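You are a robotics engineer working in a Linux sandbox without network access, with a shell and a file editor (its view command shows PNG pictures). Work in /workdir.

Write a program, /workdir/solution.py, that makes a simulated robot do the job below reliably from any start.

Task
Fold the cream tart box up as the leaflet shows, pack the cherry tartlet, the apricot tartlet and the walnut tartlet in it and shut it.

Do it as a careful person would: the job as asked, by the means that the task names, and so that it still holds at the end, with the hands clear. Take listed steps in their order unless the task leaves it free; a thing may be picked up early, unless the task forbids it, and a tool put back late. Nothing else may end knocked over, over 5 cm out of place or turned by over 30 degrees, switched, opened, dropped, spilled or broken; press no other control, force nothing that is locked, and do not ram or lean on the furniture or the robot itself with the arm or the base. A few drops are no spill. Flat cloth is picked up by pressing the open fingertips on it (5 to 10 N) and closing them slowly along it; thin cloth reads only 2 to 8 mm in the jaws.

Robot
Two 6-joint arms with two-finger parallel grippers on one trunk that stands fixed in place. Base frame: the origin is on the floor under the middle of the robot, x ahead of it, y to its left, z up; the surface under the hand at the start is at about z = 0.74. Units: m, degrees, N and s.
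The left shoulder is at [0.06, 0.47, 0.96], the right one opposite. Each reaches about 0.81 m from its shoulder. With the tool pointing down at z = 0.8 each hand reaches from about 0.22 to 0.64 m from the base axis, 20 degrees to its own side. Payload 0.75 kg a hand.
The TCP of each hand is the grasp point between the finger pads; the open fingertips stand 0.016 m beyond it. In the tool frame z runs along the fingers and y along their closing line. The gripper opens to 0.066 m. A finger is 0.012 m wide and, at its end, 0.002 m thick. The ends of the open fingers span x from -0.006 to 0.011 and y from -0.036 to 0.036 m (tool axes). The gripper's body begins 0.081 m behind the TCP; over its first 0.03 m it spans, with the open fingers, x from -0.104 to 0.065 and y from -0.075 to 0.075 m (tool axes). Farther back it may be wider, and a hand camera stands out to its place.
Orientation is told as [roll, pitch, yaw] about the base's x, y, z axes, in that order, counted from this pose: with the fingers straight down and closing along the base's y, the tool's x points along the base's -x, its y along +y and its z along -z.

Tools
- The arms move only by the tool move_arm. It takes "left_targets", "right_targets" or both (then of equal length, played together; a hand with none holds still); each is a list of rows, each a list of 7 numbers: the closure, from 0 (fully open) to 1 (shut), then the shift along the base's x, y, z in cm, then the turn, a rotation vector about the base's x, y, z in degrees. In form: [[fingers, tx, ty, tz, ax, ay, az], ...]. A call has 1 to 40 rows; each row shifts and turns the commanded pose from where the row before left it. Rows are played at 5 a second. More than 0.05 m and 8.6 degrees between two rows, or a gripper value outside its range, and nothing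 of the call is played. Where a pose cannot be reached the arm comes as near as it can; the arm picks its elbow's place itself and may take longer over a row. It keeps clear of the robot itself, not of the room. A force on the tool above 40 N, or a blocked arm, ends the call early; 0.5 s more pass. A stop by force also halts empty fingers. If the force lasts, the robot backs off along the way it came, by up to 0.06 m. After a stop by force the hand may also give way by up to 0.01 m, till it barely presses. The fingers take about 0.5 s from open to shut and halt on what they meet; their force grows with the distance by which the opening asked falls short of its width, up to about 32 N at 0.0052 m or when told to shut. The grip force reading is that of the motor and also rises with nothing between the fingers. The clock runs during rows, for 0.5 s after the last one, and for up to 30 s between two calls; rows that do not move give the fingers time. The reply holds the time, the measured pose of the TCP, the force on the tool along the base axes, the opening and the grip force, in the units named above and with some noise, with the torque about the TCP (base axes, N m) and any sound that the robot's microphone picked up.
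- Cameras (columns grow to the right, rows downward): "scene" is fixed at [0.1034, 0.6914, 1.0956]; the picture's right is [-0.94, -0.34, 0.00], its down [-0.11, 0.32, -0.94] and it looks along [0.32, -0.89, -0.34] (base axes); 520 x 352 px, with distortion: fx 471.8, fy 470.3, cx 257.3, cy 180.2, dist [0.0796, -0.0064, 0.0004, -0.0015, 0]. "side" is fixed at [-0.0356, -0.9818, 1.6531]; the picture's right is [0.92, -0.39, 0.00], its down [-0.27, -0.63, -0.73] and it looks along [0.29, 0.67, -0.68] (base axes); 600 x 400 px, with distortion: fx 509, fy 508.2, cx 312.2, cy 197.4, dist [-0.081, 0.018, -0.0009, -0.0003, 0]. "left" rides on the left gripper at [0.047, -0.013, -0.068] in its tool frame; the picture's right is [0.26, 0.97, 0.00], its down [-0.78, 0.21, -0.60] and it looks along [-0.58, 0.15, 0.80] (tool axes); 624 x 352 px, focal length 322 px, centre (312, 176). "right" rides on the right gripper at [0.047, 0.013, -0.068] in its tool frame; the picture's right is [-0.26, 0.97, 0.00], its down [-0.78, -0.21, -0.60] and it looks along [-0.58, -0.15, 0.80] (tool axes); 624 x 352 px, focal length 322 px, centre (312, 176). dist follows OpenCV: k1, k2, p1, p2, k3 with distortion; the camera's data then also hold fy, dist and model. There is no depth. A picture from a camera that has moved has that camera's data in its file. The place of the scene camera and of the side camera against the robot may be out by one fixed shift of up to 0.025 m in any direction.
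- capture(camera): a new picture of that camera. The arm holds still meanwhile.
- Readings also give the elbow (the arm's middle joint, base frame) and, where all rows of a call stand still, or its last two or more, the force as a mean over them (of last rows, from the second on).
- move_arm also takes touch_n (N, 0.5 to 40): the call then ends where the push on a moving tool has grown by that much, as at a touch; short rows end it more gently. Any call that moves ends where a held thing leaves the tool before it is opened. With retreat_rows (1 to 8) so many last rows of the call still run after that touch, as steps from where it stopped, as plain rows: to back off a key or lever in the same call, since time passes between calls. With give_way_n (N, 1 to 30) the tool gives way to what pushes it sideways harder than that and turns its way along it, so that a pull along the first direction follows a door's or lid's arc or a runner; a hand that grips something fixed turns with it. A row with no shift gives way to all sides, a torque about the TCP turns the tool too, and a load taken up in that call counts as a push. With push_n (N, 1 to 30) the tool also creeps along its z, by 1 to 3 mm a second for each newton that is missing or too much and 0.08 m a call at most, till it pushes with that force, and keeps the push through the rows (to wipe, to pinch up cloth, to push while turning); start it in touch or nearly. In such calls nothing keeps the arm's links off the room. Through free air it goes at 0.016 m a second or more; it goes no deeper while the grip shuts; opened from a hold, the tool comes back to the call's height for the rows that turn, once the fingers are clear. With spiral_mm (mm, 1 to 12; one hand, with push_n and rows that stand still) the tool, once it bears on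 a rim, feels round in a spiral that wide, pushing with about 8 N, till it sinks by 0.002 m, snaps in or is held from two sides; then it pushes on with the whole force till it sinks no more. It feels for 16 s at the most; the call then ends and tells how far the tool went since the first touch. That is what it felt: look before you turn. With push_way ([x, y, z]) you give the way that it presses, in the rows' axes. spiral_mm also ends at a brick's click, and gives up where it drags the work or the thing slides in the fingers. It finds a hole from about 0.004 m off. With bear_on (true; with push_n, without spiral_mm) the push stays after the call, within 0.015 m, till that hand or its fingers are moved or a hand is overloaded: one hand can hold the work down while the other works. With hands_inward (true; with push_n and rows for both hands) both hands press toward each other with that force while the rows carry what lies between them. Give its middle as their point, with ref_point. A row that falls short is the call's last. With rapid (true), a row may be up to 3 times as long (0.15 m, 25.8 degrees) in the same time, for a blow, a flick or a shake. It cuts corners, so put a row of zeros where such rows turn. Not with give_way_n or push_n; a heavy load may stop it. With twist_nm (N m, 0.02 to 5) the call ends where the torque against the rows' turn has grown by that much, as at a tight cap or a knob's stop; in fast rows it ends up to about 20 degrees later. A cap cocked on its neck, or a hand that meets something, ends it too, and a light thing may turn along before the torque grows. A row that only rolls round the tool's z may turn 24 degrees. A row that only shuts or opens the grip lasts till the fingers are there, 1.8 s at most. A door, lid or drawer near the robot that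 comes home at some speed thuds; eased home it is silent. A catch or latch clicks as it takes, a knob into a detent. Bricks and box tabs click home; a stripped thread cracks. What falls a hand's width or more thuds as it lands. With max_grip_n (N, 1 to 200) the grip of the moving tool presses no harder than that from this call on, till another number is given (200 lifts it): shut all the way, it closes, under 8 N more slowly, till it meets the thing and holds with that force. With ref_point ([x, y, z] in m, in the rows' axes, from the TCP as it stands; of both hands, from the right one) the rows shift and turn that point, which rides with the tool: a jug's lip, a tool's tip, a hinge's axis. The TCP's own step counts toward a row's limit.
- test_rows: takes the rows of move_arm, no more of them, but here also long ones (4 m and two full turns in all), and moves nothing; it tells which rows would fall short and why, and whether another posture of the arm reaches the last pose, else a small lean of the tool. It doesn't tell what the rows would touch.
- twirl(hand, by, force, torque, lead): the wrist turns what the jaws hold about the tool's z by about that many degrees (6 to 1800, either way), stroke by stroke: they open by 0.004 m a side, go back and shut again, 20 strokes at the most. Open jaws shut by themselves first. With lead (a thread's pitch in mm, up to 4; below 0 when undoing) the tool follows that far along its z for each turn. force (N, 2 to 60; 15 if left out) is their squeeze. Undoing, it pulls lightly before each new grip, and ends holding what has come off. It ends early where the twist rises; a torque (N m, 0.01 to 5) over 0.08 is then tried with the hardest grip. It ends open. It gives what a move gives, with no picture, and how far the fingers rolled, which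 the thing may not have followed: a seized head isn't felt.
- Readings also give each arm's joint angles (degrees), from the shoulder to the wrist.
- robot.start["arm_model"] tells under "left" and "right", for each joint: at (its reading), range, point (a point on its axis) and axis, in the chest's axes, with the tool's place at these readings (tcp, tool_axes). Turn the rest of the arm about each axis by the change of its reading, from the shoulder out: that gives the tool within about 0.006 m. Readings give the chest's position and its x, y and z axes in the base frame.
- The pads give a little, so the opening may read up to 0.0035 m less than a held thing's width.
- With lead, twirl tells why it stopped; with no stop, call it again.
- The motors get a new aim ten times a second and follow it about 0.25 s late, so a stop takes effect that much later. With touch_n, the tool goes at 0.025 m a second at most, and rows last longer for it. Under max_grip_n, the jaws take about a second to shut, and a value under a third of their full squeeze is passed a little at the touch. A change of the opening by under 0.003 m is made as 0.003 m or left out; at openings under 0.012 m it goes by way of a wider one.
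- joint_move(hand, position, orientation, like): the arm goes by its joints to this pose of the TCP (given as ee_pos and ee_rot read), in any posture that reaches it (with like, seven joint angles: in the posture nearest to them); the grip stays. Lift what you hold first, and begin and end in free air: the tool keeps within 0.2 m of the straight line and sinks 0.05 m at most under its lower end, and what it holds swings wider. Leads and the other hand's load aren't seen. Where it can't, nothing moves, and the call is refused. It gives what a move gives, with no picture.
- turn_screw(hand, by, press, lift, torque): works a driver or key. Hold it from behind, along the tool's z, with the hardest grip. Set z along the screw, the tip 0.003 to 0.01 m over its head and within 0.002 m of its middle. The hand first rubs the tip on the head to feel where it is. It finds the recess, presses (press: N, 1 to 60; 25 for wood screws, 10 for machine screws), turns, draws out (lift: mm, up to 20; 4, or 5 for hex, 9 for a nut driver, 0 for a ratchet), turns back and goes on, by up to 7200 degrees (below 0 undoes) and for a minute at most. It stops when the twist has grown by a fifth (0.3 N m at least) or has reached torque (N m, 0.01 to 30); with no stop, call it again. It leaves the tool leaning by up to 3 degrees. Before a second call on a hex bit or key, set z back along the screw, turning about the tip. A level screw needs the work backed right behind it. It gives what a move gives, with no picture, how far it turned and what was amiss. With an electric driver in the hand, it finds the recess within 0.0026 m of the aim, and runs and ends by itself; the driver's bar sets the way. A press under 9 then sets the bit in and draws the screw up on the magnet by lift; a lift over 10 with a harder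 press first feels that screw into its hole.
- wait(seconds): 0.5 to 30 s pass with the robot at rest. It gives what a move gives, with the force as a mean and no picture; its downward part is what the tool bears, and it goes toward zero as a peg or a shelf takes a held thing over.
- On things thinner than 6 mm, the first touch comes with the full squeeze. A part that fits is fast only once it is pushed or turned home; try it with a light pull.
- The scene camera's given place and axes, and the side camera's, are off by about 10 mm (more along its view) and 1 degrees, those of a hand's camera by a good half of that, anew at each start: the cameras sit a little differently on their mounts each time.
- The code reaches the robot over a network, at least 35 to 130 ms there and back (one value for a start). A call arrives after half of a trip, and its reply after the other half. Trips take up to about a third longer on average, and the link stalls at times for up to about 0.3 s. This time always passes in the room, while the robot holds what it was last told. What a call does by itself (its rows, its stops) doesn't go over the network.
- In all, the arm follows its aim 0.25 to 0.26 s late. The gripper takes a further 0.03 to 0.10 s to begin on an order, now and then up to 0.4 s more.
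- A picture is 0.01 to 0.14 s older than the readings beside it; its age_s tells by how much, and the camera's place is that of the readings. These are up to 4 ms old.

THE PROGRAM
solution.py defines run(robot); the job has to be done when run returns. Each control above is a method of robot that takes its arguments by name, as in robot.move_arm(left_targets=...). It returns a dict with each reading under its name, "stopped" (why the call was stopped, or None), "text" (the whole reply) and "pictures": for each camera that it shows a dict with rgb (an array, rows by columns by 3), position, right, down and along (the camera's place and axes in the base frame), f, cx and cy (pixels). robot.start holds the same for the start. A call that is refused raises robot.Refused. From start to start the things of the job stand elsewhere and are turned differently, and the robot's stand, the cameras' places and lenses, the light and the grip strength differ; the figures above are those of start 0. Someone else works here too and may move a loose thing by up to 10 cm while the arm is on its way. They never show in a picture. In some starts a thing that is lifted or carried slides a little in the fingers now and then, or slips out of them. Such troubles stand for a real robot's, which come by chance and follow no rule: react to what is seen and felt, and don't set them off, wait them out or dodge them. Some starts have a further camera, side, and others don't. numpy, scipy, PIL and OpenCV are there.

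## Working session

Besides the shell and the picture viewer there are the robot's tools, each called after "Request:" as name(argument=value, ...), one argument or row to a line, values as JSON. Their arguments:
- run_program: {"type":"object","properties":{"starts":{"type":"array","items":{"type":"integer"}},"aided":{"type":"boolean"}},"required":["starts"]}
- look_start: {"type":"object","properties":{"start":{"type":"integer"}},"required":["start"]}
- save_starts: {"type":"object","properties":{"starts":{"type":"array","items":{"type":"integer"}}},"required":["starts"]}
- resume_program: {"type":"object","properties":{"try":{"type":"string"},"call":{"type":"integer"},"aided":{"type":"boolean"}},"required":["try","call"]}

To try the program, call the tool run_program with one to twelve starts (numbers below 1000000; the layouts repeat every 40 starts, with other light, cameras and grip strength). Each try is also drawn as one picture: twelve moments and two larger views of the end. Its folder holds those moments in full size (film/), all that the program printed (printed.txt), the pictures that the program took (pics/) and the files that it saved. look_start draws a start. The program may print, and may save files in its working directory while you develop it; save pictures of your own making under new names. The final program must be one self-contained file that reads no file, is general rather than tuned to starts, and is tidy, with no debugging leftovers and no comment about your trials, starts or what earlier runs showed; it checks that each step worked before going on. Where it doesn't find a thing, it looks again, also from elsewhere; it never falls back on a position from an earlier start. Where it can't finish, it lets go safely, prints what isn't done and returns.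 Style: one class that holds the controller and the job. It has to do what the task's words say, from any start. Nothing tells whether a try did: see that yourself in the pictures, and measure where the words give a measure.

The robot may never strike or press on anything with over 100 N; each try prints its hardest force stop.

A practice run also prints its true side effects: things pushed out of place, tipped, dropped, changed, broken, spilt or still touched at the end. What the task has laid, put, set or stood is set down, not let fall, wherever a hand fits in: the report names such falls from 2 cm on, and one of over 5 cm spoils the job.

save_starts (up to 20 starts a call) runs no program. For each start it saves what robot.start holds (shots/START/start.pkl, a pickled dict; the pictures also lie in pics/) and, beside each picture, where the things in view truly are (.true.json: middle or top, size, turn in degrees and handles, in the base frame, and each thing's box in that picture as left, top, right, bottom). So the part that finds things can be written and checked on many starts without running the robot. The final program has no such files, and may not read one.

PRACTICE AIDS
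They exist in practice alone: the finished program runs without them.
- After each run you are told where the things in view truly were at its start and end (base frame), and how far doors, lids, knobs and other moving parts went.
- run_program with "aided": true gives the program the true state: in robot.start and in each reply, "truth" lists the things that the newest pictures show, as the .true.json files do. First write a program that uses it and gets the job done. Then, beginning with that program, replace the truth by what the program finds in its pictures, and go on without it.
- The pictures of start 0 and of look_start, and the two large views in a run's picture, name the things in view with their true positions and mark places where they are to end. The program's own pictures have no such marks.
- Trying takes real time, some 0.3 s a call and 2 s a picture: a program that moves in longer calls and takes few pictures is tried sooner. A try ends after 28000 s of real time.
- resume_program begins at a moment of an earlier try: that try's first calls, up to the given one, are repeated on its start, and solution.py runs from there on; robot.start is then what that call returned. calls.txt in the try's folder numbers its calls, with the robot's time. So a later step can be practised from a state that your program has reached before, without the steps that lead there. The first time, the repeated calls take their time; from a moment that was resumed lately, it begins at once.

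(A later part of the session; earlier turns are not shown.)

```bash
cd /workdir && cat src/a_head.py src/b_class.py src/c_arm.py
```

```text
"""Fold the cream tart box as its leaflet shows, pack the three tartlets in it and shut it.

The hand cameras keep one estimate up to date: where the box lies, how far each crease is bent, and how far
each arm's readings are out. Every fold is planned from that estimate, overbent because card springs back,
and looked at again before the next one begins.
"""
import re
from contextlib import suppress
from types import SimpleNamespace

import cv2
import numpy as np
from scipy.spatial.transform import Rotation

LEFT, RIGHT = HANDS = ('left', 'right')
X, Y, Z = np.eye(3)
MM = 0.001
TABLE = 0.740
CARD = 0.003
SET = 0.59                               # the share of a held bend that the card keeps
EAR_IN = 78                              # degrees
DOUBLED = 0.0095                         # the jaws shut to less than this on the rolled front wall
PINCH_AT = {'far': -117, 'near': 112}    # mm along a side where it is started off the table
BEND_AT = {'far': -50, 'near': 20}       # and where it is gripped to be bent
SPOTS = (36, -18, 3), (-44, -22, 3), (-4, 37, 3)    # for the tartlets, mm from the middle of the base
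TRIES = 5

JOINTS = [0, 1, 3, 4, 5, 6]              # the third joint reading is a fixed dummy
OPEN = 0.066
TIP = np.array([0.0045, 0.0, 0.016])     # midway between the fingertips, tool axes
HAND = 0.216                             # from the wrist to the fingertips
STRETCHED, REACH = 0.606, 0.58           # from the shoulder to the wrist: at most, and with ease
TRUNK = 0.205                            # the box's walls keep beyond this x
KEEP_OUT = (0.755, 0.785, 0.84), (0.28, 0.25, 0.215)    # and at these heights the TCP keeps beyond these x

# How far a joint trails its command: friction (rad), and the parts that grow with the
# gravity torque of one kilogram at the hand (rad per N m); then its stiffness (N m per rad).
FRICTION = np.radians([0.275, 0.06, 0.55, 0.14, 0.177, 0.366])
LOAD_FRICTION = np.radians([0, 0.149, 0, 0, 0, 0])
SAG = np.radians([0, 0.276, 0.139, 0.8, 0.175, 0])
STIFFNESS = np.array([65.0, 265.0, 227.0, 25.0, 45.0, 10.0])

# The estimate: the box's x, y and yaw; 14 crease angles; for each arm six joint errors, a shift of its base
# and one of its tool; and the shift and turn by which the camera is out in one picture alone.
BOX, CREASES, JITTER = slice(0, 3), slice(3, 17), slice(41, 47)
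ARM = {LEFT: slice(17, 29), RIGHT: slice(29, 41)}
ARM_SPREAD = np.array([0.015, 0.008, 0.008, 0.05, 0.035, 0.04] + [0.004] * 3 + [0.001] * 3)
ARM_DRIFT = np.array([0.0002] * 3 + [0.0008] * 3 + [0.0003] * 3 + [0.0] * 3)
JITTER_SPREAD = np.array([0.0006] * 3 + [0.003] * 3)
SURE = 2.9                               # a crease known less well than by so many degrees is searched for

CELL = 0.002                             # the table as a grid
GRID = np.dstack(np.meshgrid(np.arange(0.1, 0.8, CELL), np.arange(-0.7, 0.6, CELL), indexing='ij'))


def unit(vector):
    vector = np.asarray(vector, float)
    return vector / np.maximum(np.linalg.norm(vector, axis=-1, keepdims=True), 1e-12)


def polar(radius, degrees):
    return radius * np.array([np.cos(np.radians(degrees)), np.sin(np.radians(degrees))])


def from_vector(vector):
    return Rotation.from_rotvec(vector).as_matrix()


def to_vector(matrix):
    return Rotation.from_matrix(matrix).as_rotvec()


def turn(axis, degrees):
    return from_vector(np.radians(degrees) * unit(axis))


def tool_axes(roll_pitch_yaw):
    """The tool's axes (columns) for an orientation as the robot tells it."""
    return Rotation.from_euler('xyz', roll_pitch_yaw, degrees=True).as_matrix() @ np.diag([-1.0, 1.0, -1.0])


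def hand_axes(back, facing):
    """Tool axes, given the way from the fingertips to the wrist and the side that the hand camera sees."""
    z = -unit(back)
    x = -unit(facing - z * (z @ facing))
    return np.column_stack([x, np.cross(z, x), z])


def pose(tip, axes, gap=None, force=(0, 0, 0), rows=1):
    """A pose of the fingertips, with the opening to ask for, the force to exert and the fewest rows to take."""
    return SimpleNamespace(tip=np.array(tip, float), axes=axes, gap=gap, force=np.array(force, float), rows=rows)


def shifted(start, shift=0.0, rows=1, force=(0, 0, 0), gap=None):
    return pose(start.tip + shift, start.axes, start.gap if gap is None else gap, force, rows)


def lattice(*ranges):
    """All combinations of the values, one to a row."""
    return np.stack(np.meshgrid(*ranges, indexing='ij'), -1).reshape(-1, len(ranges))


def either_way(reach, step):
    return step * np.arange(-round(reach / step), round(reach / step) + 1)


def project(camera, points):
    local = (points - camera.place) @ camera.axes
    return camera.centre + camera.focal * local[..., :2] / np.maximum(local[..., 2:], 1e-3)


def sample(image, pixels):
    """The image's values at a table of pixels, with NaN outside it."""
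    return cv2.remap(image, np.clip(pixels, -9, 9999).astype(np.float32), None, cv2.INTER_LINEAR, borderValue=np.nan)


def make_panels():
    """The blank in mm: u points away from the robot, v toward the front wall.

    Each panel has its parent, a point of its crease, its way outward from there, and its convex outline."""
    def mirrored(*half):
        return [*half, *[(-u, v) for u, v in half[::-1]]]

    def sided(sign, *outline):
        return [(sign * u, v) for u, v in outline[::sign]]

    panels = {
        'base': (None, (0, 0), (0, 0), mirrored((97.5, -91.6), (97.5, 91.6))),
        'front wall': ('base', (0, 91.6), (0, 1), mirrored((97.7, 91.6), (97.7, 141.6))),
        'wall top': ('front wall', (0, 141.6), (0, 1), mirrored((94.2, 141.6), (94.0, 148.5))),
        'inner wall': ('wall top', (0, 148.5), (0, 1), mirrored((94.0, 148.5), (92.2, 194.9))),
        'back wall': ('base', (0, -91.6), (0, -1), mirrored((97.5, -141.6), (97.5, -91.6))),
        'lid': ('back wall', (0, -141.6), (0, -1), mirrored((93.3, -314), (93.3, -141.6))),
        'flap': ('lid', (0, -314), (0, -1), mirrored((77, -356.7), (88, -314)))}
    for side, sign in (('far', 1), ('near', -1)):
        panels[side + ' side'] = ('base', (sign * 97.5, 0), (sign, 0), sided(
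            sign, (97.5, -88.4), (147.9, -88.4), (147.9, 88.4), (97.5, 88.4)))
        panels[side + ' front ear'] = (side + ' side', (sign * 97.5, 88.2), (0, 1), sided(
            sign, (99.8, 88.2), (146, 88.2), (146, 128.5), (136, 147), (99.8, 147)))
        panels[side + ' back ear'] = (side + ' side', (sign * 97.5, -88.2), (0, -1), sided(
            sign, (100, -145.9), (135.5, -145.9), (146, -126.5), (146, -88.2), (100, -88.2)))
        panels[side + ' wing'] = ('lid', (sign * 93, -141.6), (sign, 0), sided(
            sign, (93, -307.8), (135, -291.5), (135, -193), (122.6, -170.6), (111.5, -157.5), (101, -149.7), (93, -148)))
    return {name: SimpleNamespace(parent=parent, crease=np.array([*crease, 1.5]) * MM, out=np.array([*out, 0.0]),
                                  outline=np.array(outline) * MM, number=number, index=2 + number)
            for number, (name, (parent, crease, out, outline)) in enumerate(panels.items())}


def make_slabs():
    """The blank as convex slabs (panels, tabs and slots) for casting rays, and points along the slabs' edges."""
    shapes = [(panel.number, panel.outline, True) for panel in PANELS.values()]
    corners = np.array([(1, -1), (1, 1), (-1, 1), (-1, -1)])
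    for sign in (1, -1):
        shapes.append((PANELS['inner wall'].number, ((sign * 54.5, 196.4) + corners * (17, 1.5)) * MM, True))
        shapes.append((PANELS['base'].number, ((sign * 53.2, 84.65) + corners * (17.7, 1.95)) * MM, False))
    planes, points = [], []
    for owner, outline, card in shapes:
        top = CARD if card else 1.02 * CARD
        sides = [(*Z, top, card), (*-Z, 0, card)]
        for start, end in zip(outline, np.roll(outline, -1, 0)):
            along, length = unit(end - start), np.linalg.norm(end - start)
            out = np.array([along[1], -along[0]])
            joined = any(cv2.pointPolygonTest(np.float32(other / MM), tuple((start + end) / 2 / MM + out), True) > 0
                         for _, other, _ in shapes)
            sides.append((*out, 0, out @ start, card and joined))
            count = int(length / 0.007)
            points += [(*(start + (k + 0.5) / count * (end - start)), z, *along, 0, owner, joined and card)
                       for k in range(count) for z in (0, top)]
        planes.append(sides + sides[:1] * (9 - len(sides)))
    planes, points = np.array(planes), np.array(points)
    return (SimpleNamespace(owner=[shape[0] for shape in shapes], normal=planes[..., :3], offset=planes[..., 3],
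                            card=planes[..., 4] > 0),
            SimpleNamespace(point=points[:, :3], along=points[:, 3:6], owner=points[:, 6].astype(int),
                            crease=points[:, 7] > 0))


def make_chains():
    """For each panel, the panels whose creases move it."""
    chains = np.eye(len(PANELS), dtype=bool)
    for panel in PANELS.values():
        if panel.parent:
            chains[panel.number] |= chains[PANELS[panel.parent].number]
    return chains


def make_finger_edges():
    """Points on the outline of the open fingers as their camera sees it, and the outline's way there (tool axes)."""
    points, ways = [], []
    for sign in (-1, 1):
        corners = np.array([(15.3, 48.7, -14), (9.1, 36, 16), (9.1, 33, 16), (-0.4, 33, 16.1), (-13.1, 36.5, -18.9)])
        corners = corners * (MM, sign * MM, MM)
        for start, count in ((0, 16), (2, 8), (3, 16)):
            way = corners[start + 1] - corners[start]
            points += [corners[start] + share * way for share in np.linspace(1 / count, 1 - 1 / count, count)]
            ways += [sign * unit(way)] * count
    return SimpleNamespace(point=np.array(points), along=np.array(ways))


PANELS = make_panels()
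SLABS, EDGES = make_slabs()
CHAINS = make_chains()
FINGER_EDGES = make_finger_edges()


class Packer:
    """Controller and job."""

    def __init__(self, robot):
        self.robot, self.last = robot, robot.start
        self.state, spread = np.zeros(JITTER.stop), np.zeros(JITTER.stop)
        spread[CREASES], spread[ARM[LEFT]], spread[ARM[RIGHT]] = 0.002, ARM_SPREAD, ARM_SPREAD
        self.doubt = np.diag(spread ** 2)
        self.arms, self.mounts, self.card_tint = {}, {}, {}
        self.view = self.clearance = self.table_edge = None
        self.heard, self.packed, self.cramped = '', [], False
        for hand in HANDS:
            self.make_arm(hand)
    # ------------------------------------------------------------------ arms

    def make_arm(self, hand):
        model = self.robot.start['arm_model'][hand]
        chest = np.array(self.last['chest position'])
        arm = SimpleNamespace(
            at=np.radians(model['at'])[JOINTS], limits=np.radians(model['range'])[JOINTS],
            points=np.array(model['point'])[JOINTS] + chest, axes=unit(np.array(model['axis'])[JOINTS]),
            tcp=np.array(model['tcp']) + chest, tool=from_vector(to_vector(np.array(model['tool_axes']).T)),
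            closure=0.0, aim=None, going=np.zeros(6))
        arm.cross = np.cross(np.eye(3)[None], arm.axes[:, None])
        self.arms[hand] = arm
        self.anchor(hand)

    def forward(self, hand, q):
        """TCP, tool axes, Jacobian and joint places at these joint angles."""
        arm = self.arms[hand]
        angle = (q - arm.at)[:, None, None]
        steps = np.eye(3) + np.sin(angle) * arm.cross + (1 - np.cos(angle)) * arm.cross @ arm.cross
        rotation, shift = np.eye(3), np.zeros(3)
        places, axes = np.zeros((6, 3)), np.zeros((6, 3))
        for j in range(6):
            places[j], axes[j] = rotation @ arm.points[j] + shift, rotation @ arm.axes[j]
            rotation = rotation @ steps[j]
            shift = places[j] - rotation @ arm.points[j]
        tcp = rotation @ arm.tcp + shift
        return tcp, rotation @ arm.tool, np.vstack([np.cross(axes, tcp - places).T, axes.T]), places

    def inverse(self, hand, tcp, axes, q):
        """Joint angles near q for a pose, or None."""
        limits = self.arms[hand].limits
        weight = np.array([1, 1, 1, 0.2, 0.2, 0.2])
        for _ in range(30):
            at, at_axes, jacobian, _ = self.forward(hand, q)
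            error = np.r_[tcp - at, to_vector(axes @ at_axes.T)] * weight
            if np.linalg.norm(error) < 2e-5:
                return q
            jacobian = jacobian * weight[:, None]
            step = np.linalg.solve(jacobian.T @ jacobian + 1e-6 * np.eye(6), jacobian.T @ error)
            q = np.clip(q + step * min(1.0, 0.5 / np.abs(step).max()), limits[:, 0] + 0.05, limits[:, 1] - 0.05)
        return None

    def read_pose(self, hand):
        return np.array(self.last[hand + '_ee_pos']), tool_axes(self.last[hand + '_ee_rot'])

    def joints(self, hand):
        return np.radians(self.last[hand + '_joint angles'])[JOINTS]

    def gap(self, hand):
        return self.last[hand + '_finger_gap']

    def true_pose(self, hand, q=None, errors=None):
        """Where the fingertips truly are at these joint readings, and the tool's axes."""
        errors = self.state[ARM[hand]] if errors is None else errors
        tcp, axes, _, _ = self.forward(hand, (self.joints(hand) if q is None else q) + errors[:6])
        return tcp + errors[6:9] + axes @ (errors[9:12] + TIP), axes

    def joints_for(self, hand, tip, axes, q):
        """The joint readings that truly put the fingertips at a pose, or None."""
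        errors = self.state[ARM[hand]]
        q = self.inverse(hand, tip - errors[6:9] - axes @ (errors[9:12] + TIP), axes, q + errors[:6])
        return None if q is None else q - errors[:6]

    def lead(self, hand, q, going, force=None):
        """How far the joints must be commanded beyond q, going in these directions and exerting this force."""
        tcp, axes, jacobian, places = self.forward(hand, q)
        gravity = 9.81 * np.cross(jacobian[3:].T, tcp - 0.12 * axes[:, 2] - places)[:, 2]
        lead = SAG * gravity + (FRICTION + LOAD_FRICTION * np.abs(gravity)) * going
        if force is not None:
            lead = lead + jacobian.T @ np.r_[force, np.cross(axes @ TIP, force)] / STIFFNESS
        return lead

    def anchor(self, hand):
        """Take the commanded pose to be the one that holds the arm where it is."""
        arm, q = self.arms[hand], self.joints(hand)
        arm.command = self.forward(hand, q + self.lead(hand, q, 0))[:2]
        arm.doubt = np.diag([0.004] * 3 + [0.006] * 3) ** 2

    def learn_command(self, hand, moved):
        """After a move through free air, the joints that moved tell where the command really lies."""
        arm, q = self.arms[hand], self.joints(hand)
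        tcp, axes, jacobian, _ = self.forward(hand, q + self.lead(hand, q, arm.going))
        to_joints = np.linalg.pinv(jacobian, 1e-3)[moved]
        surprise = to_joints @ np.r_[tcp - arm.command[0], to_vector(axes @ arm.command[1].T)]
        arm.doubt = arm.doubt + np.diag([0.0005] * 3 + [0.0008] * 3) ** 2
        noise = to_joints @ np.diag([0.0006] * 3 + [0.002] * 3) ** 2 @ to_joints.T + 0.0012 ** 2 * np.eye(len(surprise))
        gain = arm.doubt @ to_joints.T @ np.linalg.inv(to_joints @ arm.doubt @ to_joints.T + noise)
        fix = gain @ surprise
        arm.doubt = arm.doubt - gain @ to_joints @ arm.doubt
        arm.command = arm.command[0] + fix[:3], from_vector(fix[3:]) @ arm.command[1]

    def call(self, name, **arguments):
        reply = getattr(self.robot, name)(**arguments)
        if 'clock' in reply:
            self.last = reply
        self.heard += reply.get('heard') or ''
        return reply

    def plan(self, hand, way, step):
        """The commanded poses, row by row, for a way of poses, with the lead that the soft joints need."""
        arm = self.arms[hand]
        q = self.joints(hand)
        before = self.here(hand)
        closure, going = arm.closure, arm.going.copy()
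        commands, travel, trailing = [], np.zeros(6), np.zeros(6)
        for goal in way:
            swing = to_vector(goal.axes @ before.axes.T)
            count = max(goal.rows, int(np.ceil(max(np.linalg.norm(goal.tip - before.tip) / step,
                                                   np.linalg.norm(swing) / min(4 * step, 0.11)))))
            closure = closure if goal.gap is None else float(np.clip(1 - goal.gap / OPEN, 0, 1))
            for share in np.arange(1, count + 1) / count:
                q_next = self.joints_for(hand, before.tip + share * (goal.tip - before.tip),
                                         from_vector(share * swing) @ before.axes, q)
                if q_next is None:
                    raise RuntimeError('the %s arm cannot reach there' % hand)
                change = q_next - q
                moving = np.abs(change) > np.radians(0.03)
                travel = np.where(moving & (change * going <= 0), -trailing, travel) + np.abs(change)
                trailing = 0.5 * trailing + np.abs(change)
                going = np.where(moving, np.sign(change), going)
                q = q_next
                force = before.force + share * (goal.force - before.force)
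                commands.append((*self.forward(hand, q + self.lead(hand, q, going, force))[:2], closure))
            before = goal
        return SimpleNamespace(commands=commands, going=going, aim=before, moved=travel > np.radians(0.5))

    def send(self, queue, options):
        """Play as much of a queue of commands (for each row, a command for each hand) as one call takes.

        Returns the reply and how many of the commands were played."""
        rows, done = {hand: [] for hand in queue[0]}, []
        for number, commands in enumerate(queue):
            steps = {hand: np.r_[100 * (tcp - self.arms[hand].command[0]),
                                 np.degrees(to_vector(axes @ self.arms[hand].command[1].T))]
                     for hand, (tcp, axes, _) in commands.items()}
            parts = 1 + int(max(max(np.linalg.norm(step[:3]) / 4.9, np.linalg.norm(step[3:]) / 8.5)
                                for step in steps.values()))
            if len(done) + parts > 40:
                break
            done += [number] * parts
            for hand, (tcp, axes, closure) in commands.items():
                rows[hand] += [[closure, *(steps[hand] / parts).tolist()]] * parts
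                self.arms[hand].command, self.arms[hand].closure = (tcp, axes), closure
        reply = self.call('move_arm', **{hand + '_targets': rows[hand] for hand in rows}, **options)
        row = re.search(r'row (\d+)', reply['stopped'] or '')
        return reply, done[min(int(row[1]), len(done)) - 1] if row else done[-1] + 1

    def move(self, ways, step=0.03, hold=0, free=False, **options):
        """Play a way for one hand or for both. `free`: it ends in free air."""
        plans = {hand: self.plan(hand, way, step) for hand, way in ways.items()}
        length = max(len(plan.commands) for plan in plans.values()) + hold
        queue = [{hand: plan.commands[min(row, len(plan.commands) - 1)] for hand, plan in plans.items()}
                 for row in range(length)]
        while queue:
            reply, played = self.send(queue, options)
            queue = queue[played:]
            if reply['stopped']:
                self.recover([hand for hand in HANDS if hand not in plans])
            if 'out of reach' in reply['text'] or (reply['stopped'] and 'left the tool' not in reply['stopped']):
                for hand in plans:
                    self.arms[hand].aim = None
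                    if not reply['stopped']:
                        self.anchor(hand)
                raise RuntimeError(reply['stopped'] or 'an arm fell short')
        for hand, plan in plans.items():
            self.arms[hand].going, self.arms[hand].aim = plan.going, plan.aim
            if free and plan.moved.any():
                self.learn_command(hand, plan.moved)

    def recover(self, resting):
        """A stop sets both hands' commands to where the hands are. Give the resting ones theirs back."""
        wanted = {hand: (*self.arms[hand].command, self.arms[hand].closure) for hand in resting}
        for hand in HANDS:
            self.anchor(hand)
        if wanted:
            self.send([wanted] * 2, {})

    def settle(self, hand, within=0.0012):
        """Trim the hand onto its aim, in free air."""
        aim = self.arms[hand].aim
        for _ in range(3):
            if aim is None or np.linalg.norm(self.true_pose(hand)[0] - aim.tip) < within:
                break
            self.move({hand: [pose(aim.tip, aim.axes, rows=1)]}, hold=1, free=True)
```

```bash
cd /workdir && cat src/d_box.py src/e_eyes.py
```

```text
    # ------------------------------------------------------------------ the box's shape

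    def frames(self, state=None):
        """For each panel, the rotation and the shift that carry it from the flat blank to where it is."""
        state = self.state if state is None else state
        axes = np.cross([panel.out for panel in PANELS.values()], Z)
        axes[0] = Z
        rotations = from_vector(axes * state[2:CREASES.stop, None])
        shifts = np.tile([*state[:2], TABLE], (len(PANELS), 1))
        for panel in list(PANELS.values())[1:]:
            parent, bend = PANELS[panel.parent].number, rotations[panel.number]
            shifts[panel.number] = shifts[parent] + rotations[parent] @ (panel.crease - bend @ panel.crease)
            rotations[panel.number] = rotations[parent] @ bend
        return rotations, shifts

    def angle(self, name):
        return np.degrees(self.state[PANELS[name].index])

    def spread(self, name):
        return np.degrees(np.sqrt(self.doubt[PANELS[name].index, PANELS[name].index]))

    def expect(self, name, degrees, spread):
        """Take a crease to be bent about so far, till a picture tells better."""
        index = PANELS[name].index
        self.doubt[index], self.doubt[:, index] = 0, 0
        self.state[index], self.doubt[index, index] = np.radians(degrees), np.radians(spread) ** 2

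    def touched(self):
        """Allow for the box having slid a little."""
        self.doubt[BOX, BOX] += np.diag([0.008, 0.008, 0.05]) ** 2

    def box_axes(self):
        return from_vector(self.state[2] * Z)

    def box_point(self, u=0, v=0, z=0):
        """A point in mm from the middle of the box's base, with z from the table."""
        return np.r_[self.state[:2], TABLE] + self.box_axes() @ np.array([u, v, z]) * MM

    def box_points(self, frames=None):
        """Points along the edges of all panels."""
        rotations, shifts = (part[EDGES.owner] for part in frames or self.frames())
        return np.einsum('nij,nj->ni', rotations, EDGES.point) + shifts

    def crease(self, name, along=0.0, facing=Y):
        """A panel's crease, at so many mm along it from its point. `facing` (blank axes) tells which way is along."""
        panel = PANELS[name]
        rotation, shift = (part[PANELS[panel.parent].number] for part in self.frames())
        return SimpleNamespace(point=shift + rotation @ (panel.crease + facing * along * MM), along=rotation @ facing,
                               out=rotation @ panel.out, plane=rotation @ np.column_stack([panel.out, Z]))

    @staticmethod
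    def astride(crease, place, lean, width=0, finger=0, gap=None, force=(0, 0), rows=3):
        """A pose with the jaws across a crease, leaning inward by `lean`.

        `place` (mm outward and up from the crease) is that of the outer (1) or inner (-1) fingertip or of
        the point between them (0) when the jaws stand `width` apart."""
        middle = np.array(place) - finger * polar(width / 2, lean)
        return pose(crease.point + crease.plane @ middle * MM, hand_axes(crease.plane @ polar(1, 90 + lean), crease.along),
                    (width if gap is None else gap) * MM, crease.plane @ force, rows)

    @staticmethod
    def cast(frames, origin, rays):
        """How many ray lengths away each ray meets the box, and whether it meets a cream face there."""
        rotations, shifts = (part[SLABS.owner] for part in frames)
        normals = np.einsum('sij,skj->ski', rotations, SLABS.normal)
        room = SLABS.offset + np.einsum('ski,si->sk', normals, shifts - origin)
        slope = (rays @ normals.reshape(-1, 3).T).reshape(-1, *room.shape) + 1e-12
        reach = room / slope
        enter = np.where(slope < 0, reach, -np.inf)
        first = enter.max(2)
        first[(first < 0) | (first > np.where(slope > 0, reach, np.inf).min(2))] = np.inf
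        ray, slab = np.arange(len(rays)), first.argmin(1)
        return first[ray, slab], np.isfinite(first[ray, slab]) & SLABS.card[slab, enter[ray, slab].argmax(1)]

    # ------------------------------------------------------------------ seeing

    @staticmethod
    def in_picture(camera, points, along):
        """Edge points as pixels, with the edge's normal there and the pixels it moves by for each metre (`pull`)."""
        local = (points - camera.place) @ camera.axes
        sheet = np.cross(local, along @ camera.axes)
        sheet /= np.maximum(np.linalg.norm(sheet[:, :2], axis=1, keepdims=True), 1e-12)
        return SimpleNamespace(point=points, pixel=project(camera, points), normal=sheet[:, :2],
                               pull=sheet @ camera.axes.T * camera.focal / np.maximum(local[:, 2:], 1e-3))

    @staticmethod
    def find_steps(image, edges, reach):
        """How many pixels along each edge's normal the image falls most steeply, and by how much it falls."""
        offsets = either_way(min(np.max(reach), 40) + 2, 0.5)
        values = sample(image, edges.pixel[:, None] + offsets[:, None] * edges.normal[:, None])
        fall, offsets = np.nan_to_num(values[:, :-4] - values[:, 4:]), offsets[3:-3]
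        before, here, after = fall[:, :-2], fall[:, 1:-1], fall[:, 2:]
        peaks = here * (here >= before) * (here >= after)
        best = np.arange(len(fall)), np.argmax(peaks * np.maximum(1 - (offsets / reach[:, None]) ** 2 / 1.5, 0), 1)
        between = (before - after)[best] / np.minimum((before - 2 * here + after)[best], -1e-6)
        return offsets[best[1]] + 0.25 * np.clip(between, -1, 1), peaks[best] * (np.abs(offsets[best[1]]) <= reach)

    def fit_mount(self, hand, picture):
        """Find how the camera sits on the hand from where its picture shows the open fingers."""
        tcp, axes = self.read_pose(hand)
        given = axes.T @ np.column_stack([picture['right'], picture['down'], picture['along']])
        mount = SimpleNamespace(place=axes.T @ (picture['position'] - tcp), axes=from_vector(to_vector(given)),
                                focal=picture['f'], centre=np.array([picture['cx'], picture['cy']]))
        dark = -np.sqrt(picture['rgb'].astype(np.float32).mean(2))
        smooth = cv2.GaussianBlur(dark, (0, 0), 1.2)
        normal = self.in_picture(mount, FINGER_EDGES.point, FINGER_EDGES.along).normal
        error = np.zeros(6)
        for reach, step, width in ((15, 1.5, 4), (2, 0.5, 2)):
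            trials = error[:3] + lattice(*[either_way(reach, step) * MM] * 3)
            pixels = project(mount, FINGER_EDGES.point - trials[:, None])
            fall = sample(smooth, pixels - width * normal) - sample(smooth, pixels + width * normal)
            error[:3] = trials[np.argmax(np.nansum(np.clip(fall, -1, 2.5), 1))]
        mount.place = mount.place + error[:3]
        prior = np.diag([140.0] * 3 + [100.0] * 3) ** 2
        for reach in (4, 4, 3, 2, 2, 1.5, 1.5, 1.5):
            edges = self.in_picture(mount, FINGER_EDGES.point, FINGER_EDGES.along)
            offset, fall = self.find_steps(dark, edges, np.full(len(normal), reach))
            slopes = -np.c_[edges.pull, np.cross(edges.point - mount.place, edges.pull)]
            weighted = slopes.T * np.clip((fall - 0.7) / 1.5, 0, 1) ** 2 / np.hypot(1, offset / 0.3)
            change = np.linalg.solve(weighted @ slopes + prior, weighted @ offset - prior @ error)
            error += change
            mount.place, mount.axes = mount.place + change[:3], from_vector(change[3:]) @ mount.axes
        fingers = np.zeros(dark.shape, np.uint8)
        for sign in (-1, 1):
            corners = [(x, sign * (33 + y), 16 - up) for up in (0, 62)
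                       for x in (-0.4 - 0.4 * up, 9.1 + 0.25 * up) for y in (0.08 * up, 3 + 0.45 * up)]
            cv2.fillConvexPoly(fingers, cv2.convexHull(np.int32(project(mount, np.array(corners) * MM))), 1)
        mount.fingers = cv2.dilate(fingers, np.ones((7, 7), np.uint8))
        self.mounts[hand] = mount

    def camera(self, view, state):
        """The camera that took a view, according to an estimate."""
        mount = self.mounts[view.hand]
        tip, axes = self.true_pose(view.hand, view.joints, state[ARM[view.hand]])
        axes = from_vector(state[JITTER][3:]) @ axes
        return SimpleNamespace(place=tip + state[JITTER][:3] + axes @ (mount.place - TIP), axes=axes @ mount.axes,
                               focal=mount.focal, centre=mount.centre)

    def photograph(self, hand):
        """A picture by an open hand: `cream` is high on card, `tint` holds warmth and brightness; NaN on the robot."""
        picture = self.call('capture', camera=hand)['pictures'][hand]
        if hand not in self.mounts:
            self.fit_mount(hand, picture)
        view = SimpleNamespace(hand=hand, joints=self.joints(hand))
        camera, hidden = self.camera(view, self.state), self.mounts[hand].fingers.copy()
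        other = LEFT if hand == RIGHT else RIGHT
        tip, axes = self.true_pose(other)
        elbow, _, wrist = self.forward(other, self.joints(other))[3][2:5]
        half = self.gap(other) / 2 / MM
        balls = [(tip + axes @ (x, sign * y, -up) * MM, radius * MM) for sign in (-1, 1) for x, y, up, radius in (
            (0, half, 5, 12), (0, half + 6, 28, 20), (0, half + 12, 62, 30), (0, 45, 115, 42), (-65, 0, 130, 42))]
        balls += [(wrist + share * (end - wrist), 0.05) for end in (elbow, (tip + wrist) / 2)
                  for share in np.linspace(0, 1, 7)]
        for middle, radius in balls:
            depth = (middle - camera.place) @ camera.axes[:, 2]
            if depth > 0.5 * np.linalg.norm(middle - camera.place):
                size = camera.focal * radius * np.linalg.norm(middle - camera.place) / depth ** 2
                cv2.circle(hidden, np.int32(project(camera, middle)).tolist(), int(size), 1, -1)
        logs = np.log(cv2.GaussianBlur(picture['rgb'].astype(np.float32), (0, 0), 0.7) + 6)
        logs[hidden > 0] = np.nan
        red, green, blue = logs.transpose(2, 0, 1)
        view.cream, view.tint = 3.5 * (green - red) + blue - 0.75 * green, (red - blue, green.copy())
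        return view

    def outline(self, view, state, panels):
        """The points of these panels' edges where the view should show card on one side and none on the other."""
        frames, camera = self.frames(state), self.camera(view, state)
        edges = self.in_picture(camera, self.box_points(frames), np.einsum('nij,nj->ni', frames[0][EDGES.owner], EDGES.along))
        beside = edges.pixel[:, None] + np.array([[-3], [3]]) * edges.normal[:, None]
        scale = np.linalg.norm(edges.pull, axis=1)
        chosen = np.flatnonzero(panels[EDGES.owner] & np.isfinite(sample(view.cream, beside)).all(1) & (scale < 1e4))
        rays, across = edges.point[chosen] - camera.place, 1.2 * edges.pull[chosen] / scale[chosen, None] ** 2
        reach, card = self.cast(frames, camera.place, np.vstack([rays, rays - across, rays + across]))
        card = card.reshape(3, -1).astype(int)
        sign = (card[1] - card[2]) * (reach[:len(rays)] > 0.998)
        chosen, sign = chosen[sign != 0], sign[sign != 0, None]
        return SimpleNamespace(point=edges.point[chosen], pixel=edges.pixel[chosen], normal=sign * edges.normal[chosen],
                               pull=sign * edges.pull[chosen], scale=scale[chosen], owner=EDGES.owner[chosen],
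                               crease=EDGES.crease[chosen], count=len(chosen), camera=camera, frames=frames)

    def slide_to_fit(self, view, state, panels, reach, swing, step):
        """The estimate with the box shifted and turned to where its outline fits the view best."""
        edges = self.outline(view, state, panels)
        if edges.count < 10:
            return state
        some = slice(None, None, 1 + edges.count // 200)
        middle, across = np.r_[state[:2], TABLE], 0.8 * step * unit(edges.pull[some])
        shifts = lattice(either_way(reach, step), either_way(reach, step), [0])
        yaws, scores = either_way(np.radians(swing), step / 0.17), []
        for yaw in yaws:
            inside, outside = (sample(view.cream, project(
                edges.camera, (edges.point[some] + side * across - middle) @ from_vector(yaw * Z).T
                + middle + shifts[:, None])) for side in (-1, 1))
            scores.append(np.nansum(np.clip((inside - outside) / 0.45, -1, 1), 1)
                          - 3 * (shifts ** 2).sum(1) / reach ** 2 - 3 * (yaw / yaws[-1]) ** 2)
        yaw, shift = np.unravel_index(np.argmax(scores), (len(yaws), len(shifts)))
        state = state.copy()
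        state[BOX] += [*shifts[shift, :2], yaws[yaw]]
        return state

    def bend_to_fit(self, view, state, doubt, panel, panels):
        """The best fit of these panels to the view, of those with one crease bent to each angle that looks likely."""
        spread, moved = np.sqrt(doubt[panel.index, panel.index]), panels & CHAINS[:, panel.number]
        length = np.max((EDGES.point[moved[EDGES.owner]] - panel.crease) @ panel.out)
        lowest = 0 if panel.parent == 'base' else -0.3
        angles = np.unique(np.maximum(self.state[panel.index] + either_way(2.5 * spread, 0.0018 / length), lowest))
        trials = np.tile(state, (len(angles), 1))
        trials[:, panel.index] = angles
        scores = -0.5 * ((angles - self.state[panel.index]) / spread) ** 2
        for number, trial in enumerate(trials):
            edges = self.outline(view, trial, moved)
            if edges.count:
                fall = self.find_steps(view.cream, edges, np.maximum(0.0015 * edges.scale, 1.2))[1]
                scores[number] += np.sum(np.clip(fall / 0.25, 0, 1) - 0.45)
        fits = []
        while len(fits) < 4 and np.isfinite(scores.max()):
            best = scores.argmax()
            scores[max(best - 2, 0):best + 3] = -np.inf
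            fits.append(self.refine(view, trials[best], doubt, panels, (3.5, 2.5, 1.5)))
        return max(fits, key=lambda fit: fit.score)

    def slopes(self, view, state, edges):
        """How many pixels each edge point moves by for each unit of each figure of the estimate."""
        def turning(middle):
            return np.cross(edges.point - middle, edges.pull)

        slopes = np.zeros((edges.count, len(state)))
        slopes[:, :2] = edges.pull[:, :2]
        for panel in PANELS.values():
            rotation, shift = (part[panel.number] for part in edges.frames)
            axis = rotation @ np.cross(panel.out, Z) if panel.parent else Z
            slopes[:, panel.index] = CHAINS[edges.owner, panel.number] * (turning(shift + rotation @ panel.crease) @ axis)
        tcp, axes, jacobian, _ = self.forward(view.hand, view.joints + state[ARM[view.hand]][:6])
        slopes[:, JITTER] = -np.c_[edges.pull, turning(tcp + axes @ TIP)]
        slopes[:, ARM[view.hand]] = -np.c_[np.c_[edges.pull, turning(tcp)] @ jacobian, edges.pull, edges.pull @ axes]
        return slopes

    def refine(self, view, state, doubt, panels, reaches):
        """Kalman update of the estimate by the edges found within ever smaller reaches (mm) of a first guess."""
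        fit = SimpleNamespace(state=state, doubt=doubt, found=np.zeros(len(PANELS)), sought=np.zeros(len(PANELS)))
        for reach in reaches:
            edges = self.outline(view, fit.state, panels)
            if edges.count < 5:
                break
            window = np.maximum(reach * MM * edges.scale, 2.0)
            offset, fall = self.find_steps(view.cream, edges, window)
            slopes = self.slopes(view, fit.state, edges)
            noise = np.hypot(1.0, np.where(edges.crease, 0.0016, 0.0008) * edges.scale)
            trust, miss = np.clip((fall - 0.1) / 0.15, 0, 1) / noise ** 2, 0 * offset
            for _ in range(4):
                weighted = slopes.T * trust / (1 + (miss / (0.3 * window)) ** 2)
                fit.doubt = np.linalg.solve(np.eye(len(state)) + doubt @ weighted @ slopes, doubt)
                state = self.state + fit.doubt @ weighted @ (offset + slopes @ (fit.state - self.state))
                miss = offset - slopes @ (state - fit.state)
            fit.state = state
            fit.found = np.bincount(edges.owner, (fall > 0.12) & (np.abs(miss) < 0.75 * window), len(PANELS))
            fit.sought = np.bincount(edges.owner, minlength=len(PANELS))
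        fit.share = fit.found.sum() / max(fit.sought.sum(), 1)
        change = fit.state - self.state
        fit.score = fit.found.sum() - 0.6 * fit.sought.sum() - 0.25 * change @ np.linalg.solve(doubt, change)
        return fit

    def match(self, view, reach=0.0):
        """Fit the estimate to a view. With `reach`, the box may lie that far from where it is thought to."""
        state, doubt = self.state, self.doubt.copy()
        spread = np.sqrt(np.diag(doubt))
        unsure = np.r_[False, spread[CREASES] > np.radians(SURE)]
        sure = ~CHAINS[:, unsure].any(1)
        if reach:
            doubt[BOX, BOX] += np.diag([reach, reach, 0.5]) ** 2
            for share in (1, 0.25):
                state = self.slide_to_fit(view, state, sure, share * reach, share * 40, 0.011)
        if spread[ARM[view.hand]][3:6].max() > 0.02:
            reaches = (24, 18, 12, 8, 5, 3, 2)
        else:
            state, reaches = self.slide_to_fit(view, state, sure, 0.021, 7, 0.003), (4, 3, 2)
        fit = self.refine(view, state, doubt, sure, reaches)
        for panel in PANELS.values():
            if unsure[panel.number]:
                unsure[panel.number] = False
                fit = self.bend_to_fit(view, fit.state, doubt, panel, ~CHAINS[:, unsure].any(1))
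        fit = self.refine(view, fit.state, doubt, ~unsure, (3, 2, 1.5))
        for panel in list(PANELS.values())[1:]:
            moved = CHAINS[:, panel.number]
            if fit.share > 0.5 and fit.found[moved].sum() < 0.85 * fit.sought[moved].sum() - 4:
                wider = doubt.copy()
                wider[panel.index, panel.index] += np.radians(12) ** 2
                other = self.bend_to_fit(view, fit.state, wider, panel, ~unsure)
                if min(other.score - fit.score, other.found.sum() - fit.found.sum()) > 4:
                    fit, doubt = other, wider
        return fit

    def look(self, hand, reach=0.0):
        """Update the estimate by a new picture, and tell whether the picture agreed with it."""
        view = self.view = self.photograph(hand)
        self.state[JITTER], self.doubt[JITTER], self.doubt[:, JITTER] = 0, 0, 0
        self.doubt[JITTER, JITTER] = np.diag(JITTER_SPREAD ** 2)
        self.doubt[ARM[hand], ARM[hand]] += np.diag(ARM_DRIFT ** 2)
        fit = self.match(view)
        if reach and fit.share < 0.85:
            fit = max(fit, self.match(view, reach), key=lambda one: one.score)
        view.fit = fit
        jumped = np.linalg.norm((fit.state - self.state)[:2]) > 0.012
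        if fit.share < 0.6 or fit.found.sum() < (50 if reach and (jumped or fit.share < 0.9) else 12):
            return not reach and fit.sought.sum() < 20
        self.state, self.doubt = fit.state, (fit.doubt + fit.doubt.T) / 2
        return True

    def from_above(self, view, height):
        """A view's `tint` on the table's grid, for things of this height."""
        camera = self.camera(view, np.r_[self.state[:JITTER.start], view.fit.state[JITTER]])
        cells = np.dstack([GRID, np.full(GRID.shape[:2], TABLE + height)])
        steep = unit(camera.place - cells)[..., 2] > 0.6
        return np.where(steep, [sample(image, project(camera, cells)) for image in view.tint], np.nan)

    def map_table(self, views):
        """Find the table's near edge, and how far each cell is from anything that is neither wood nor the blank."""
        blank = np.zeros(GRID.shape[:2], np.uint8)
        for panel in PANELS.values():
            corners = np.array([self.box_point(*corner / MM)[:2] for corner in panel.outline])
            cv2.fillConvexPoly(blank, np.int32((corners - GRID[0, 0]) / CELL)[:, ::-1].copy(), 1)
        maps = [self.from_above(view, 0.003) for view in views]
        for hand in HANDS:
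            card = np.hstack([one[:, blank > 0] for one, view in zip(maps, views) if view.hand == hand])
            self.card_tint[hand] = np.nanmedian(card, 1)[:, None, None]
        warmth, light = np.stack([one - self.card_tint[view.hand] for one, view in zip(maps, views)], 1)
        wood = (warmth > 0.05) & (warmth < 0.75) & (light > -0.85)
        seen = np.isfinite(warmth) & (cv2.dilate(blank, np.ones((7, 7))) == 0)
        pairs = seen[:, 6:] & seen[:, :-6]
        steps = pairs & (sum(np.abs(tint[:, 6:] - tint[:, :-6]) for tint in (warmth, light)) > 0.3)
        lines = GRID[:-6, 0, 0][2 * steps.sum((0, 2)) > np.maximum(pairs.sum((0, 2)), 60)]
        self.table_edge = lines[lines < 0.31].max(initial=0.18)
        taken = (2 * (wood & seen).sum(0) < seen.sum(0)) & (GRID[..., 0] > self.table_edge + 0.012)
        taken = cv2.morphologyEx(np.uint8(taken), cv2.MORPH_OPEN, np.ones((4, 4)))
        for contour in cv2.findContours(taken, cv2.RETR_EXTERNAL, cv2.CHAIN_APPROX_SIMPLE)[0]:
            cv2.drawContours(taken, [contour], -1, int(cv2.contourArea(contour) > 150), -1)
        taken = cv2.morphologyEx(taken, cv2.MORPH_CLOSE, np.ones((25, 25)))
        self.clearance = CELL * (cv2.distanceTransform(1 - taken, cv2.DIST_L2, 5)
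                                 - cv2.distanceTransform(taken, cv2.DIST_L2, 5))

    def tartlets_in_view(self):
        """The middles of the golden discs of a tartlet's size that the last picture shows."""
        golden = (self.from_above(self.view, 0.017) - self.card_tint[self.view.hand])[0]
        seen, golden = np.float32(np.isfinite(golden)), np.float32(np.clip(np.nan_to_num(golden), 0, 0.8))
        radius = np.hypot(*np.meshgrid(*[either_way(0.036, CELL)] * 2))

        def mean(inner, outer):
            ring = np.float32((radius >= inner) & (radius < outer))
            area = cv2.filter2D(seen, -1, ring, borderType=cv2.BORDER_CONSTANT)
            total = cv2.filter2D(golden, -1, ring, borderType=cv2.BORDER_CONSTANT)
            return np.where(area > 0.6 * ring.sum(), total / np.maximum(area, 1), np.nan)

        crust = mean(0.015, 0.026)
        score = np.nan_to_num(np.where(crust > 0.5, crust - mean(0.026, 0.035), 0))
        found = []
        while score.max() > 0.25:
            middle = GRID[np.unravel_index(score.argmax(), score.shape)]
            score[np.linalg.norm(GRID - middle, axis=2) < 0.042] = 0
            found.append(np.r_[middle, TABLE + 0.005])
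        return found
```

```bash
cd /workdir && cat src/f_moves.py
```

```text
    # ------------------------------------------------------------------ moves

    def go(self, hand, *way, **options):
        self.move({hand: way}, **options)

    def here(self, hand):
        return self.arms[hand].aim or pose(*self.true_pose(hand))

    def pause(self, seconds):
        self.call('wait', seconds=seconds)

    def within_reach(self, hand, goal):
        """The pose, drawn toward the shoulder if the arm is too short for it."""
        wrist = goal.tip - HAND * goal.axes[:, 2] - self.arms[hand].points[1]
        excess = np.linalg.norm(wrist[:2]) - np.sqrt((REACH + 0.01) ** 2 - wrist[2] ** 2)
        return shifted(goal, -max(excess, 0) * unit(wrist * (1, 1, 0)), goal.rows)

    def travel(self, hand, goal, height=0.12):
        """Go to a pose in free air by way of a safe height."""
        start, level = self.here(hand), TABLE + height
        way = [pose([*start.tip[:2], level], start.axes)] if start.tip[2] < level else []
        over = pose([*goal.tip[:2], max(level, goal.tip[2])], goal.axes, goal.gap)
        way += self.unwound(hand, way[-1] if way else start, over) + [shifted(goal)] * 2
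        self.go(hand, *[self.within_reach(hand, step) for step in way], free=True)

    def unwound(self, hand, start, goal):
        """Poses on a straight line that roll the wrist the way round that its range allows."""
        shoulder, ends = self.arms[hand].points[1], []
        for end in (start, goal):
            wrist = end.tip - HAND * end.axes[:, 2]
            heading = np.arctan2(wrist[1] - shoulder[1], wrist[0] - shoulder[0])
            tilt = Rotation.align_vectors([end.axes[:, 2]], [-Z])[0]
            level = tilt.inv().as_matrix() @ end.axes
            roll = (np.arctan2(-level[1, 0], -level[0, 0]) - heading + np.pi) % (2 * np.pi) - np.pi
            ends.append(np.r_[end.tip, tilt.as_rotvec(), heading + roll])
        return [pose(now[:3], from_vector(now[3:6]) @ tool_axes([0, 0, np.degrees(now[6])]), goal.gap)
                for now in np.linspace(*ends, 5)[1:]]

    def park(self, hand):
        side = 1 if hand == LEFT else -1
        goal = pose([0.3, 0.3 * side, 1.03], tool_axes([0, 0, -35 * side]), OPEN)
        if np.linalg.norm(self.here(hand).tip - goal.tip) > 0.02 or self.gap(hand) < 0.06:
            self.travel(hand, goal, self.headroom())

    def headroom(self):
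        """A height over the table at which the hands pass over the box."""
        return max(self.box_points()[:, 2].max() - TABLE, 0.04) + 0.05

    def look_at(self, hand, target, facing, height, aside=0.1, reach=0.13):
        """Look at a point from so far above it and back from it, as near to that as the arm reaches."""
        shoulder = self.arms[hand].points[1]
        wrist = target + (height + HAND) * Z - aside * facing - shoulder
        wrist[:2] = unit(wrist[:2]) * np.clip(np.linalg.norm(wrist[:2]), 0.2, np.sqrt(0.55 ** 2 - wrist[2] ** 2))
        axes = hand_axes(shoulder + wrist - target, facing) @ turn(Y, 15)
        self.travel(hand, pose(shoulder + wrist + HAND * axes[:, 2], axes, OPEN), self.headroom())
        return self.look(hand, reach)

    def survey(self, hand, *names, v=0):
        """Find the box and the angles of these creases, from more places than one if need be."""
        ahead = -Y if hand == LEFT else Y
        places = ((ahead, 0.28, 0.12), (X, 0.3, 0.1), (unit(ahead + X), 0.25, 0.2), (unit(ahead - X), 0.33, 0.05))
        found = False
        for facing, height, aside in places:
            found = self.look_at(hand, self.box_point(0, v), facing, max(height, self.headroom())) or found
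            if found and all(self.spread(name) < SURE for name in names):
                return
        if not found:
            raise RuntimeError('the box is not to be seen')

    def aim(self, hand, target, shift, height=None):
        """Go near the pose that `target` gives, look at the box from there, and return the pose as it then is."""
        planned = target()
        self.travel(hand, shifted(planned, shift, gap=OPEN), height or self.headroom())
        if not self.look(hand) or np.linalg.norm(target().tip - planned.tip) > 0.025:
            raise RuntimeError('the box is not as it was')
        return target()

    def come_down(self, hand, goal, last=0.010):
        """Sink to just above a pose and trim the hand's place there."""
        self.go(hand, shifted(goal, (last + 0.02) * Z), shifted(goal, last * Z, 3), hold=1, free=True)
        self.settle(hand, 0.002)

    def grip_card(self, hand, goal, force=25):
        """Shut the jaws on the faces of a panel."""
        self.go(hand, shifted(goal, rows=3, gap=0.0005), hold=2, max_grip_n=force)
        self.check_card(hand)

    def check_card(self, hand):
        if not 0.0008 < self.gap(hand) < 0.011:
            raise RuntimeError('the %s hand holds no card' % hand)

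    def let_go(self, hand, gap=0.03, rise=0.04):
        here = self.here(hand)
        self.go(hand, shifted(here, rows=4, gap=gap), shifted(here, -rise * here.axes[:, 2], 2, gap=gap), free=True)
        self.touched()

    def lift_off(self, hand, rise=0.05):
        here = self.here(hand)
        self.go(hand, shifted(here, rows=2), shifted(here, 0.008 * Z, 2), shifted(here, rise * Z, 2), free=True)
        self.touched()

    def pressing(self, hand, u, v, lean):
        """The shut fingers on the flat card, leaning toward the hand's own side."""
        axes, side = self.box_axes(), 1 if hand == LEFT else -1
        return pose(self.box_point(u, v, 3 + 2 * np.sin(np.radians(lean))),
                    hand_axes(axes @ np.r_[0, polar(1, 90 - side * lean)], axes[:, 0]), 0.0)

    def hold_down(self, hand, u, v, lean, press=15, height=None):
        goal = self.aim(hand, lambda: self.pressing(hand, u, v, lean), 0.085 * Z, height)
        self.go(hand, shifted(goal, 0.08 * Z, 3), max_grip_n=200)
        self.come_down(hand, goal)
        self.go(hand, shifted(goal, rows=2), shifted(goal, rows=2, force=-press * Z))

    def withdraw(self):
        """Open both hands and draw them back along their fingers, clear of the box."""
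        for hand in HANDS:
            self.arms[hand].aim = None
            here = self.here(hand)
            if here.tip[2] < TABLE + self.headroom():
                gap = min(self.gap(hand) + 0.016, OPEN)
                away = self.within_reach(hand, shifted(here, 0.01 * Z - 0.05 * here.axes[:, 2], 4))
                with suppress(RuntimeError):
                    self.go(hand, shifted(here, rows=4, gap=gap), away, max_grip_n=200)
        for hand in HANDS:
            with suppress(RuntimeError):
                self.park(hand)
        self.touched()

    # ------------------------------------------------------------------ placing the box

    def strain(self, hand, tcps, wrists):
        """How far poses are from being easy for an arm: in reach, off the trunk, and with the wrist well bent."""
        ways = wrists - self.arms[hand].points[1]
        lengths = np.linalg.norm(ways, axis=1, keepdims=True)
        pitches = np.arcsin(ways[:, 2:] / lengths) - np.arccos(np.minimum(lengths / STRETCHED, 1))
        forearms = unit(ways * (1, 1, 0)) * np.cos(pitches) + Z * np.sin(pitches)
        bends = np.degrees(np.arccos(np.sum(forearms * unit(tcps - wrists), 1)))
        return np.maximum([lengths[:, 0] - REACH, np.interp(tcps[:, 2], *KEEP_OUT) - tcps[:, 0],
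                           (np.abs(bends - 66) - 54) * MM], 0).sum(0)

    def station(self, wanted, work, swing=12):
        """The place (x, y, yaw) nearest to the wanted one where the box is clear of other things,
        and where the hands reach and have room for these (hand, pose) pairs."""
        def placed(points):
            in_box = (np.array(points) - self.box_point()) @ self.box_axes()
            return np.einsum('kij,nj->kni', rotations, in_box) + middles[:, None]

        changes = lattice(either_way(0.1, 0.01), either_way(0.16, 0.01), np.radians(either_way(swing, 4)))
        places = np.array([*wanted[:2], np.radians(wanted[2])]) + changes
        rotations, middles = from_vector(places[:, 2:] * Z), np.c_[places[:, :2], np.full(len(places), TABLE)]
        solid = list(self.box_points()[::7])
        box = placed(solid)
        fault = 3 * np.max((TRUNK - box[..., 0]) * (np.abs(box[..., 2] - TABLE - 0.045) < 0.03), 1, initial=0)
        fault += np.maximum(self.table_edge + 0.065 - places[:, 0], 0)
        for hand, goal in work:
            solid += [goal.tip + goal.axes @ (x, sign * y, -up) for sign in (-1, 1) for y, up in (
                (goal.gap / 2 + 0.003, 0), (goal.gap / 2 + 0.02, 0.035), (0.075, 0.097)) for x in (-0.3 * up, 0.2 * up)]
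            tcps, wrists = placed([goal.tip - goal.axes @ TIP, goal.tip - HAND * goal.axes[:, 2]]).transpose(1, 0, 2)
            fault += 3 * self.strain(hand, tcps, wrists)
            if goal.tip[2] < TABLE + 0.01:
                fault += np.maximum(self.table_edge + 0.02 + goal.gap / 2 - tcps[:, 0], 0)
        cells = (placed([point for point in solid if point[2] < TABLE + 0.028])[..., :2] - GRID[0, 0]) / CELL
        fault += np.maximum(0.012 - np.fmin.reduce(sample(self.clearance, cells[..., ::-1]), 1), 0)
        best = np.argmin(25 * fault + np.linalg.norm(changes * (1, 1, 0.25), axis=1))
        self.cramped = fault[best] > 0.004
        return places[best]

    def is_at(self, place, within=0.015):
        return np.linalg.norm((place - self.state[BOX]) * (1, 1, 0.12)) < within

    def carry_box(self, hand, place):
        """Slide the box, which the hand holds by a wall, to a new place."""
        here, (tip, _) = self.here(hand), self.true_pose(hand)
        swing, middle = from_vector((place[2] - self.state[2]) * Z), self.box_point()
        self.go(hand, pose(np.r_[place[:2], TABLE] + swing @ (here.tip - middle), swing @ here.axes, rows=3), step=0.012)
        self.state[BOX] = *(self.true_pose(hand)[0] + swing @ (middle - tip))[:2], place[2]
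        self.touched()
        self.check_card(hand)

    def drag_blank(self, place):
        """Slide the flat blank over the table under the pressing fingertips."""
        def on_base():
            return pose(self.box_point(0, -60, 3), self.box_axes() @ tool_axes([0, 0, 90]), OPEN)

        start = self.aim(RIGHT, on_base, 0.1 * Z)
        self.come_down(RIGHT, start)
        self.state[BOX] = place
        end = on_base()
        force = 4 * unit(end.tip - start.tip) - 17 * Z
        self.go(RIGHT, shifted(start, 0, 2, -17 * Z), shifted(start, 0, 1, force), shifted(end, 0, 5, force), step=0.015)
        self.arms[RIGHT].aim.tip[:2] = self.true_pose(RIGHT)[0][:2]
        self.lift_off(RIGHT)

    def on_far_side(self):
        return self.astride(self.crease('far side', 30), polar(24, 100), -10, gap=34)

    def take_far_side(self):
        goal = self.aim(RIGHT, self.on_far_side, 0.055 * Z)
        self.go(RIGHT, shifted(goal, 0.04 * Z), goal, hold=1, free=True)
        self.grip_card(RIGHT, goal)

    def bring_box(self, place, within=0.015):
        """Have the right hand bring the open box to a place, unless it is there."""
        for _ in range(4):
            if self.is_at(place, within):
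                return
            self.park(LEFT)
            if self.angle('far side') < 60:
                self.drag_blank(place)
            else:
                self.take_far_side()
                self.carry_box(RIGHT, place)
                self.let_go(RIGHT)
            self.survey(RIGHT, v=-30)
```

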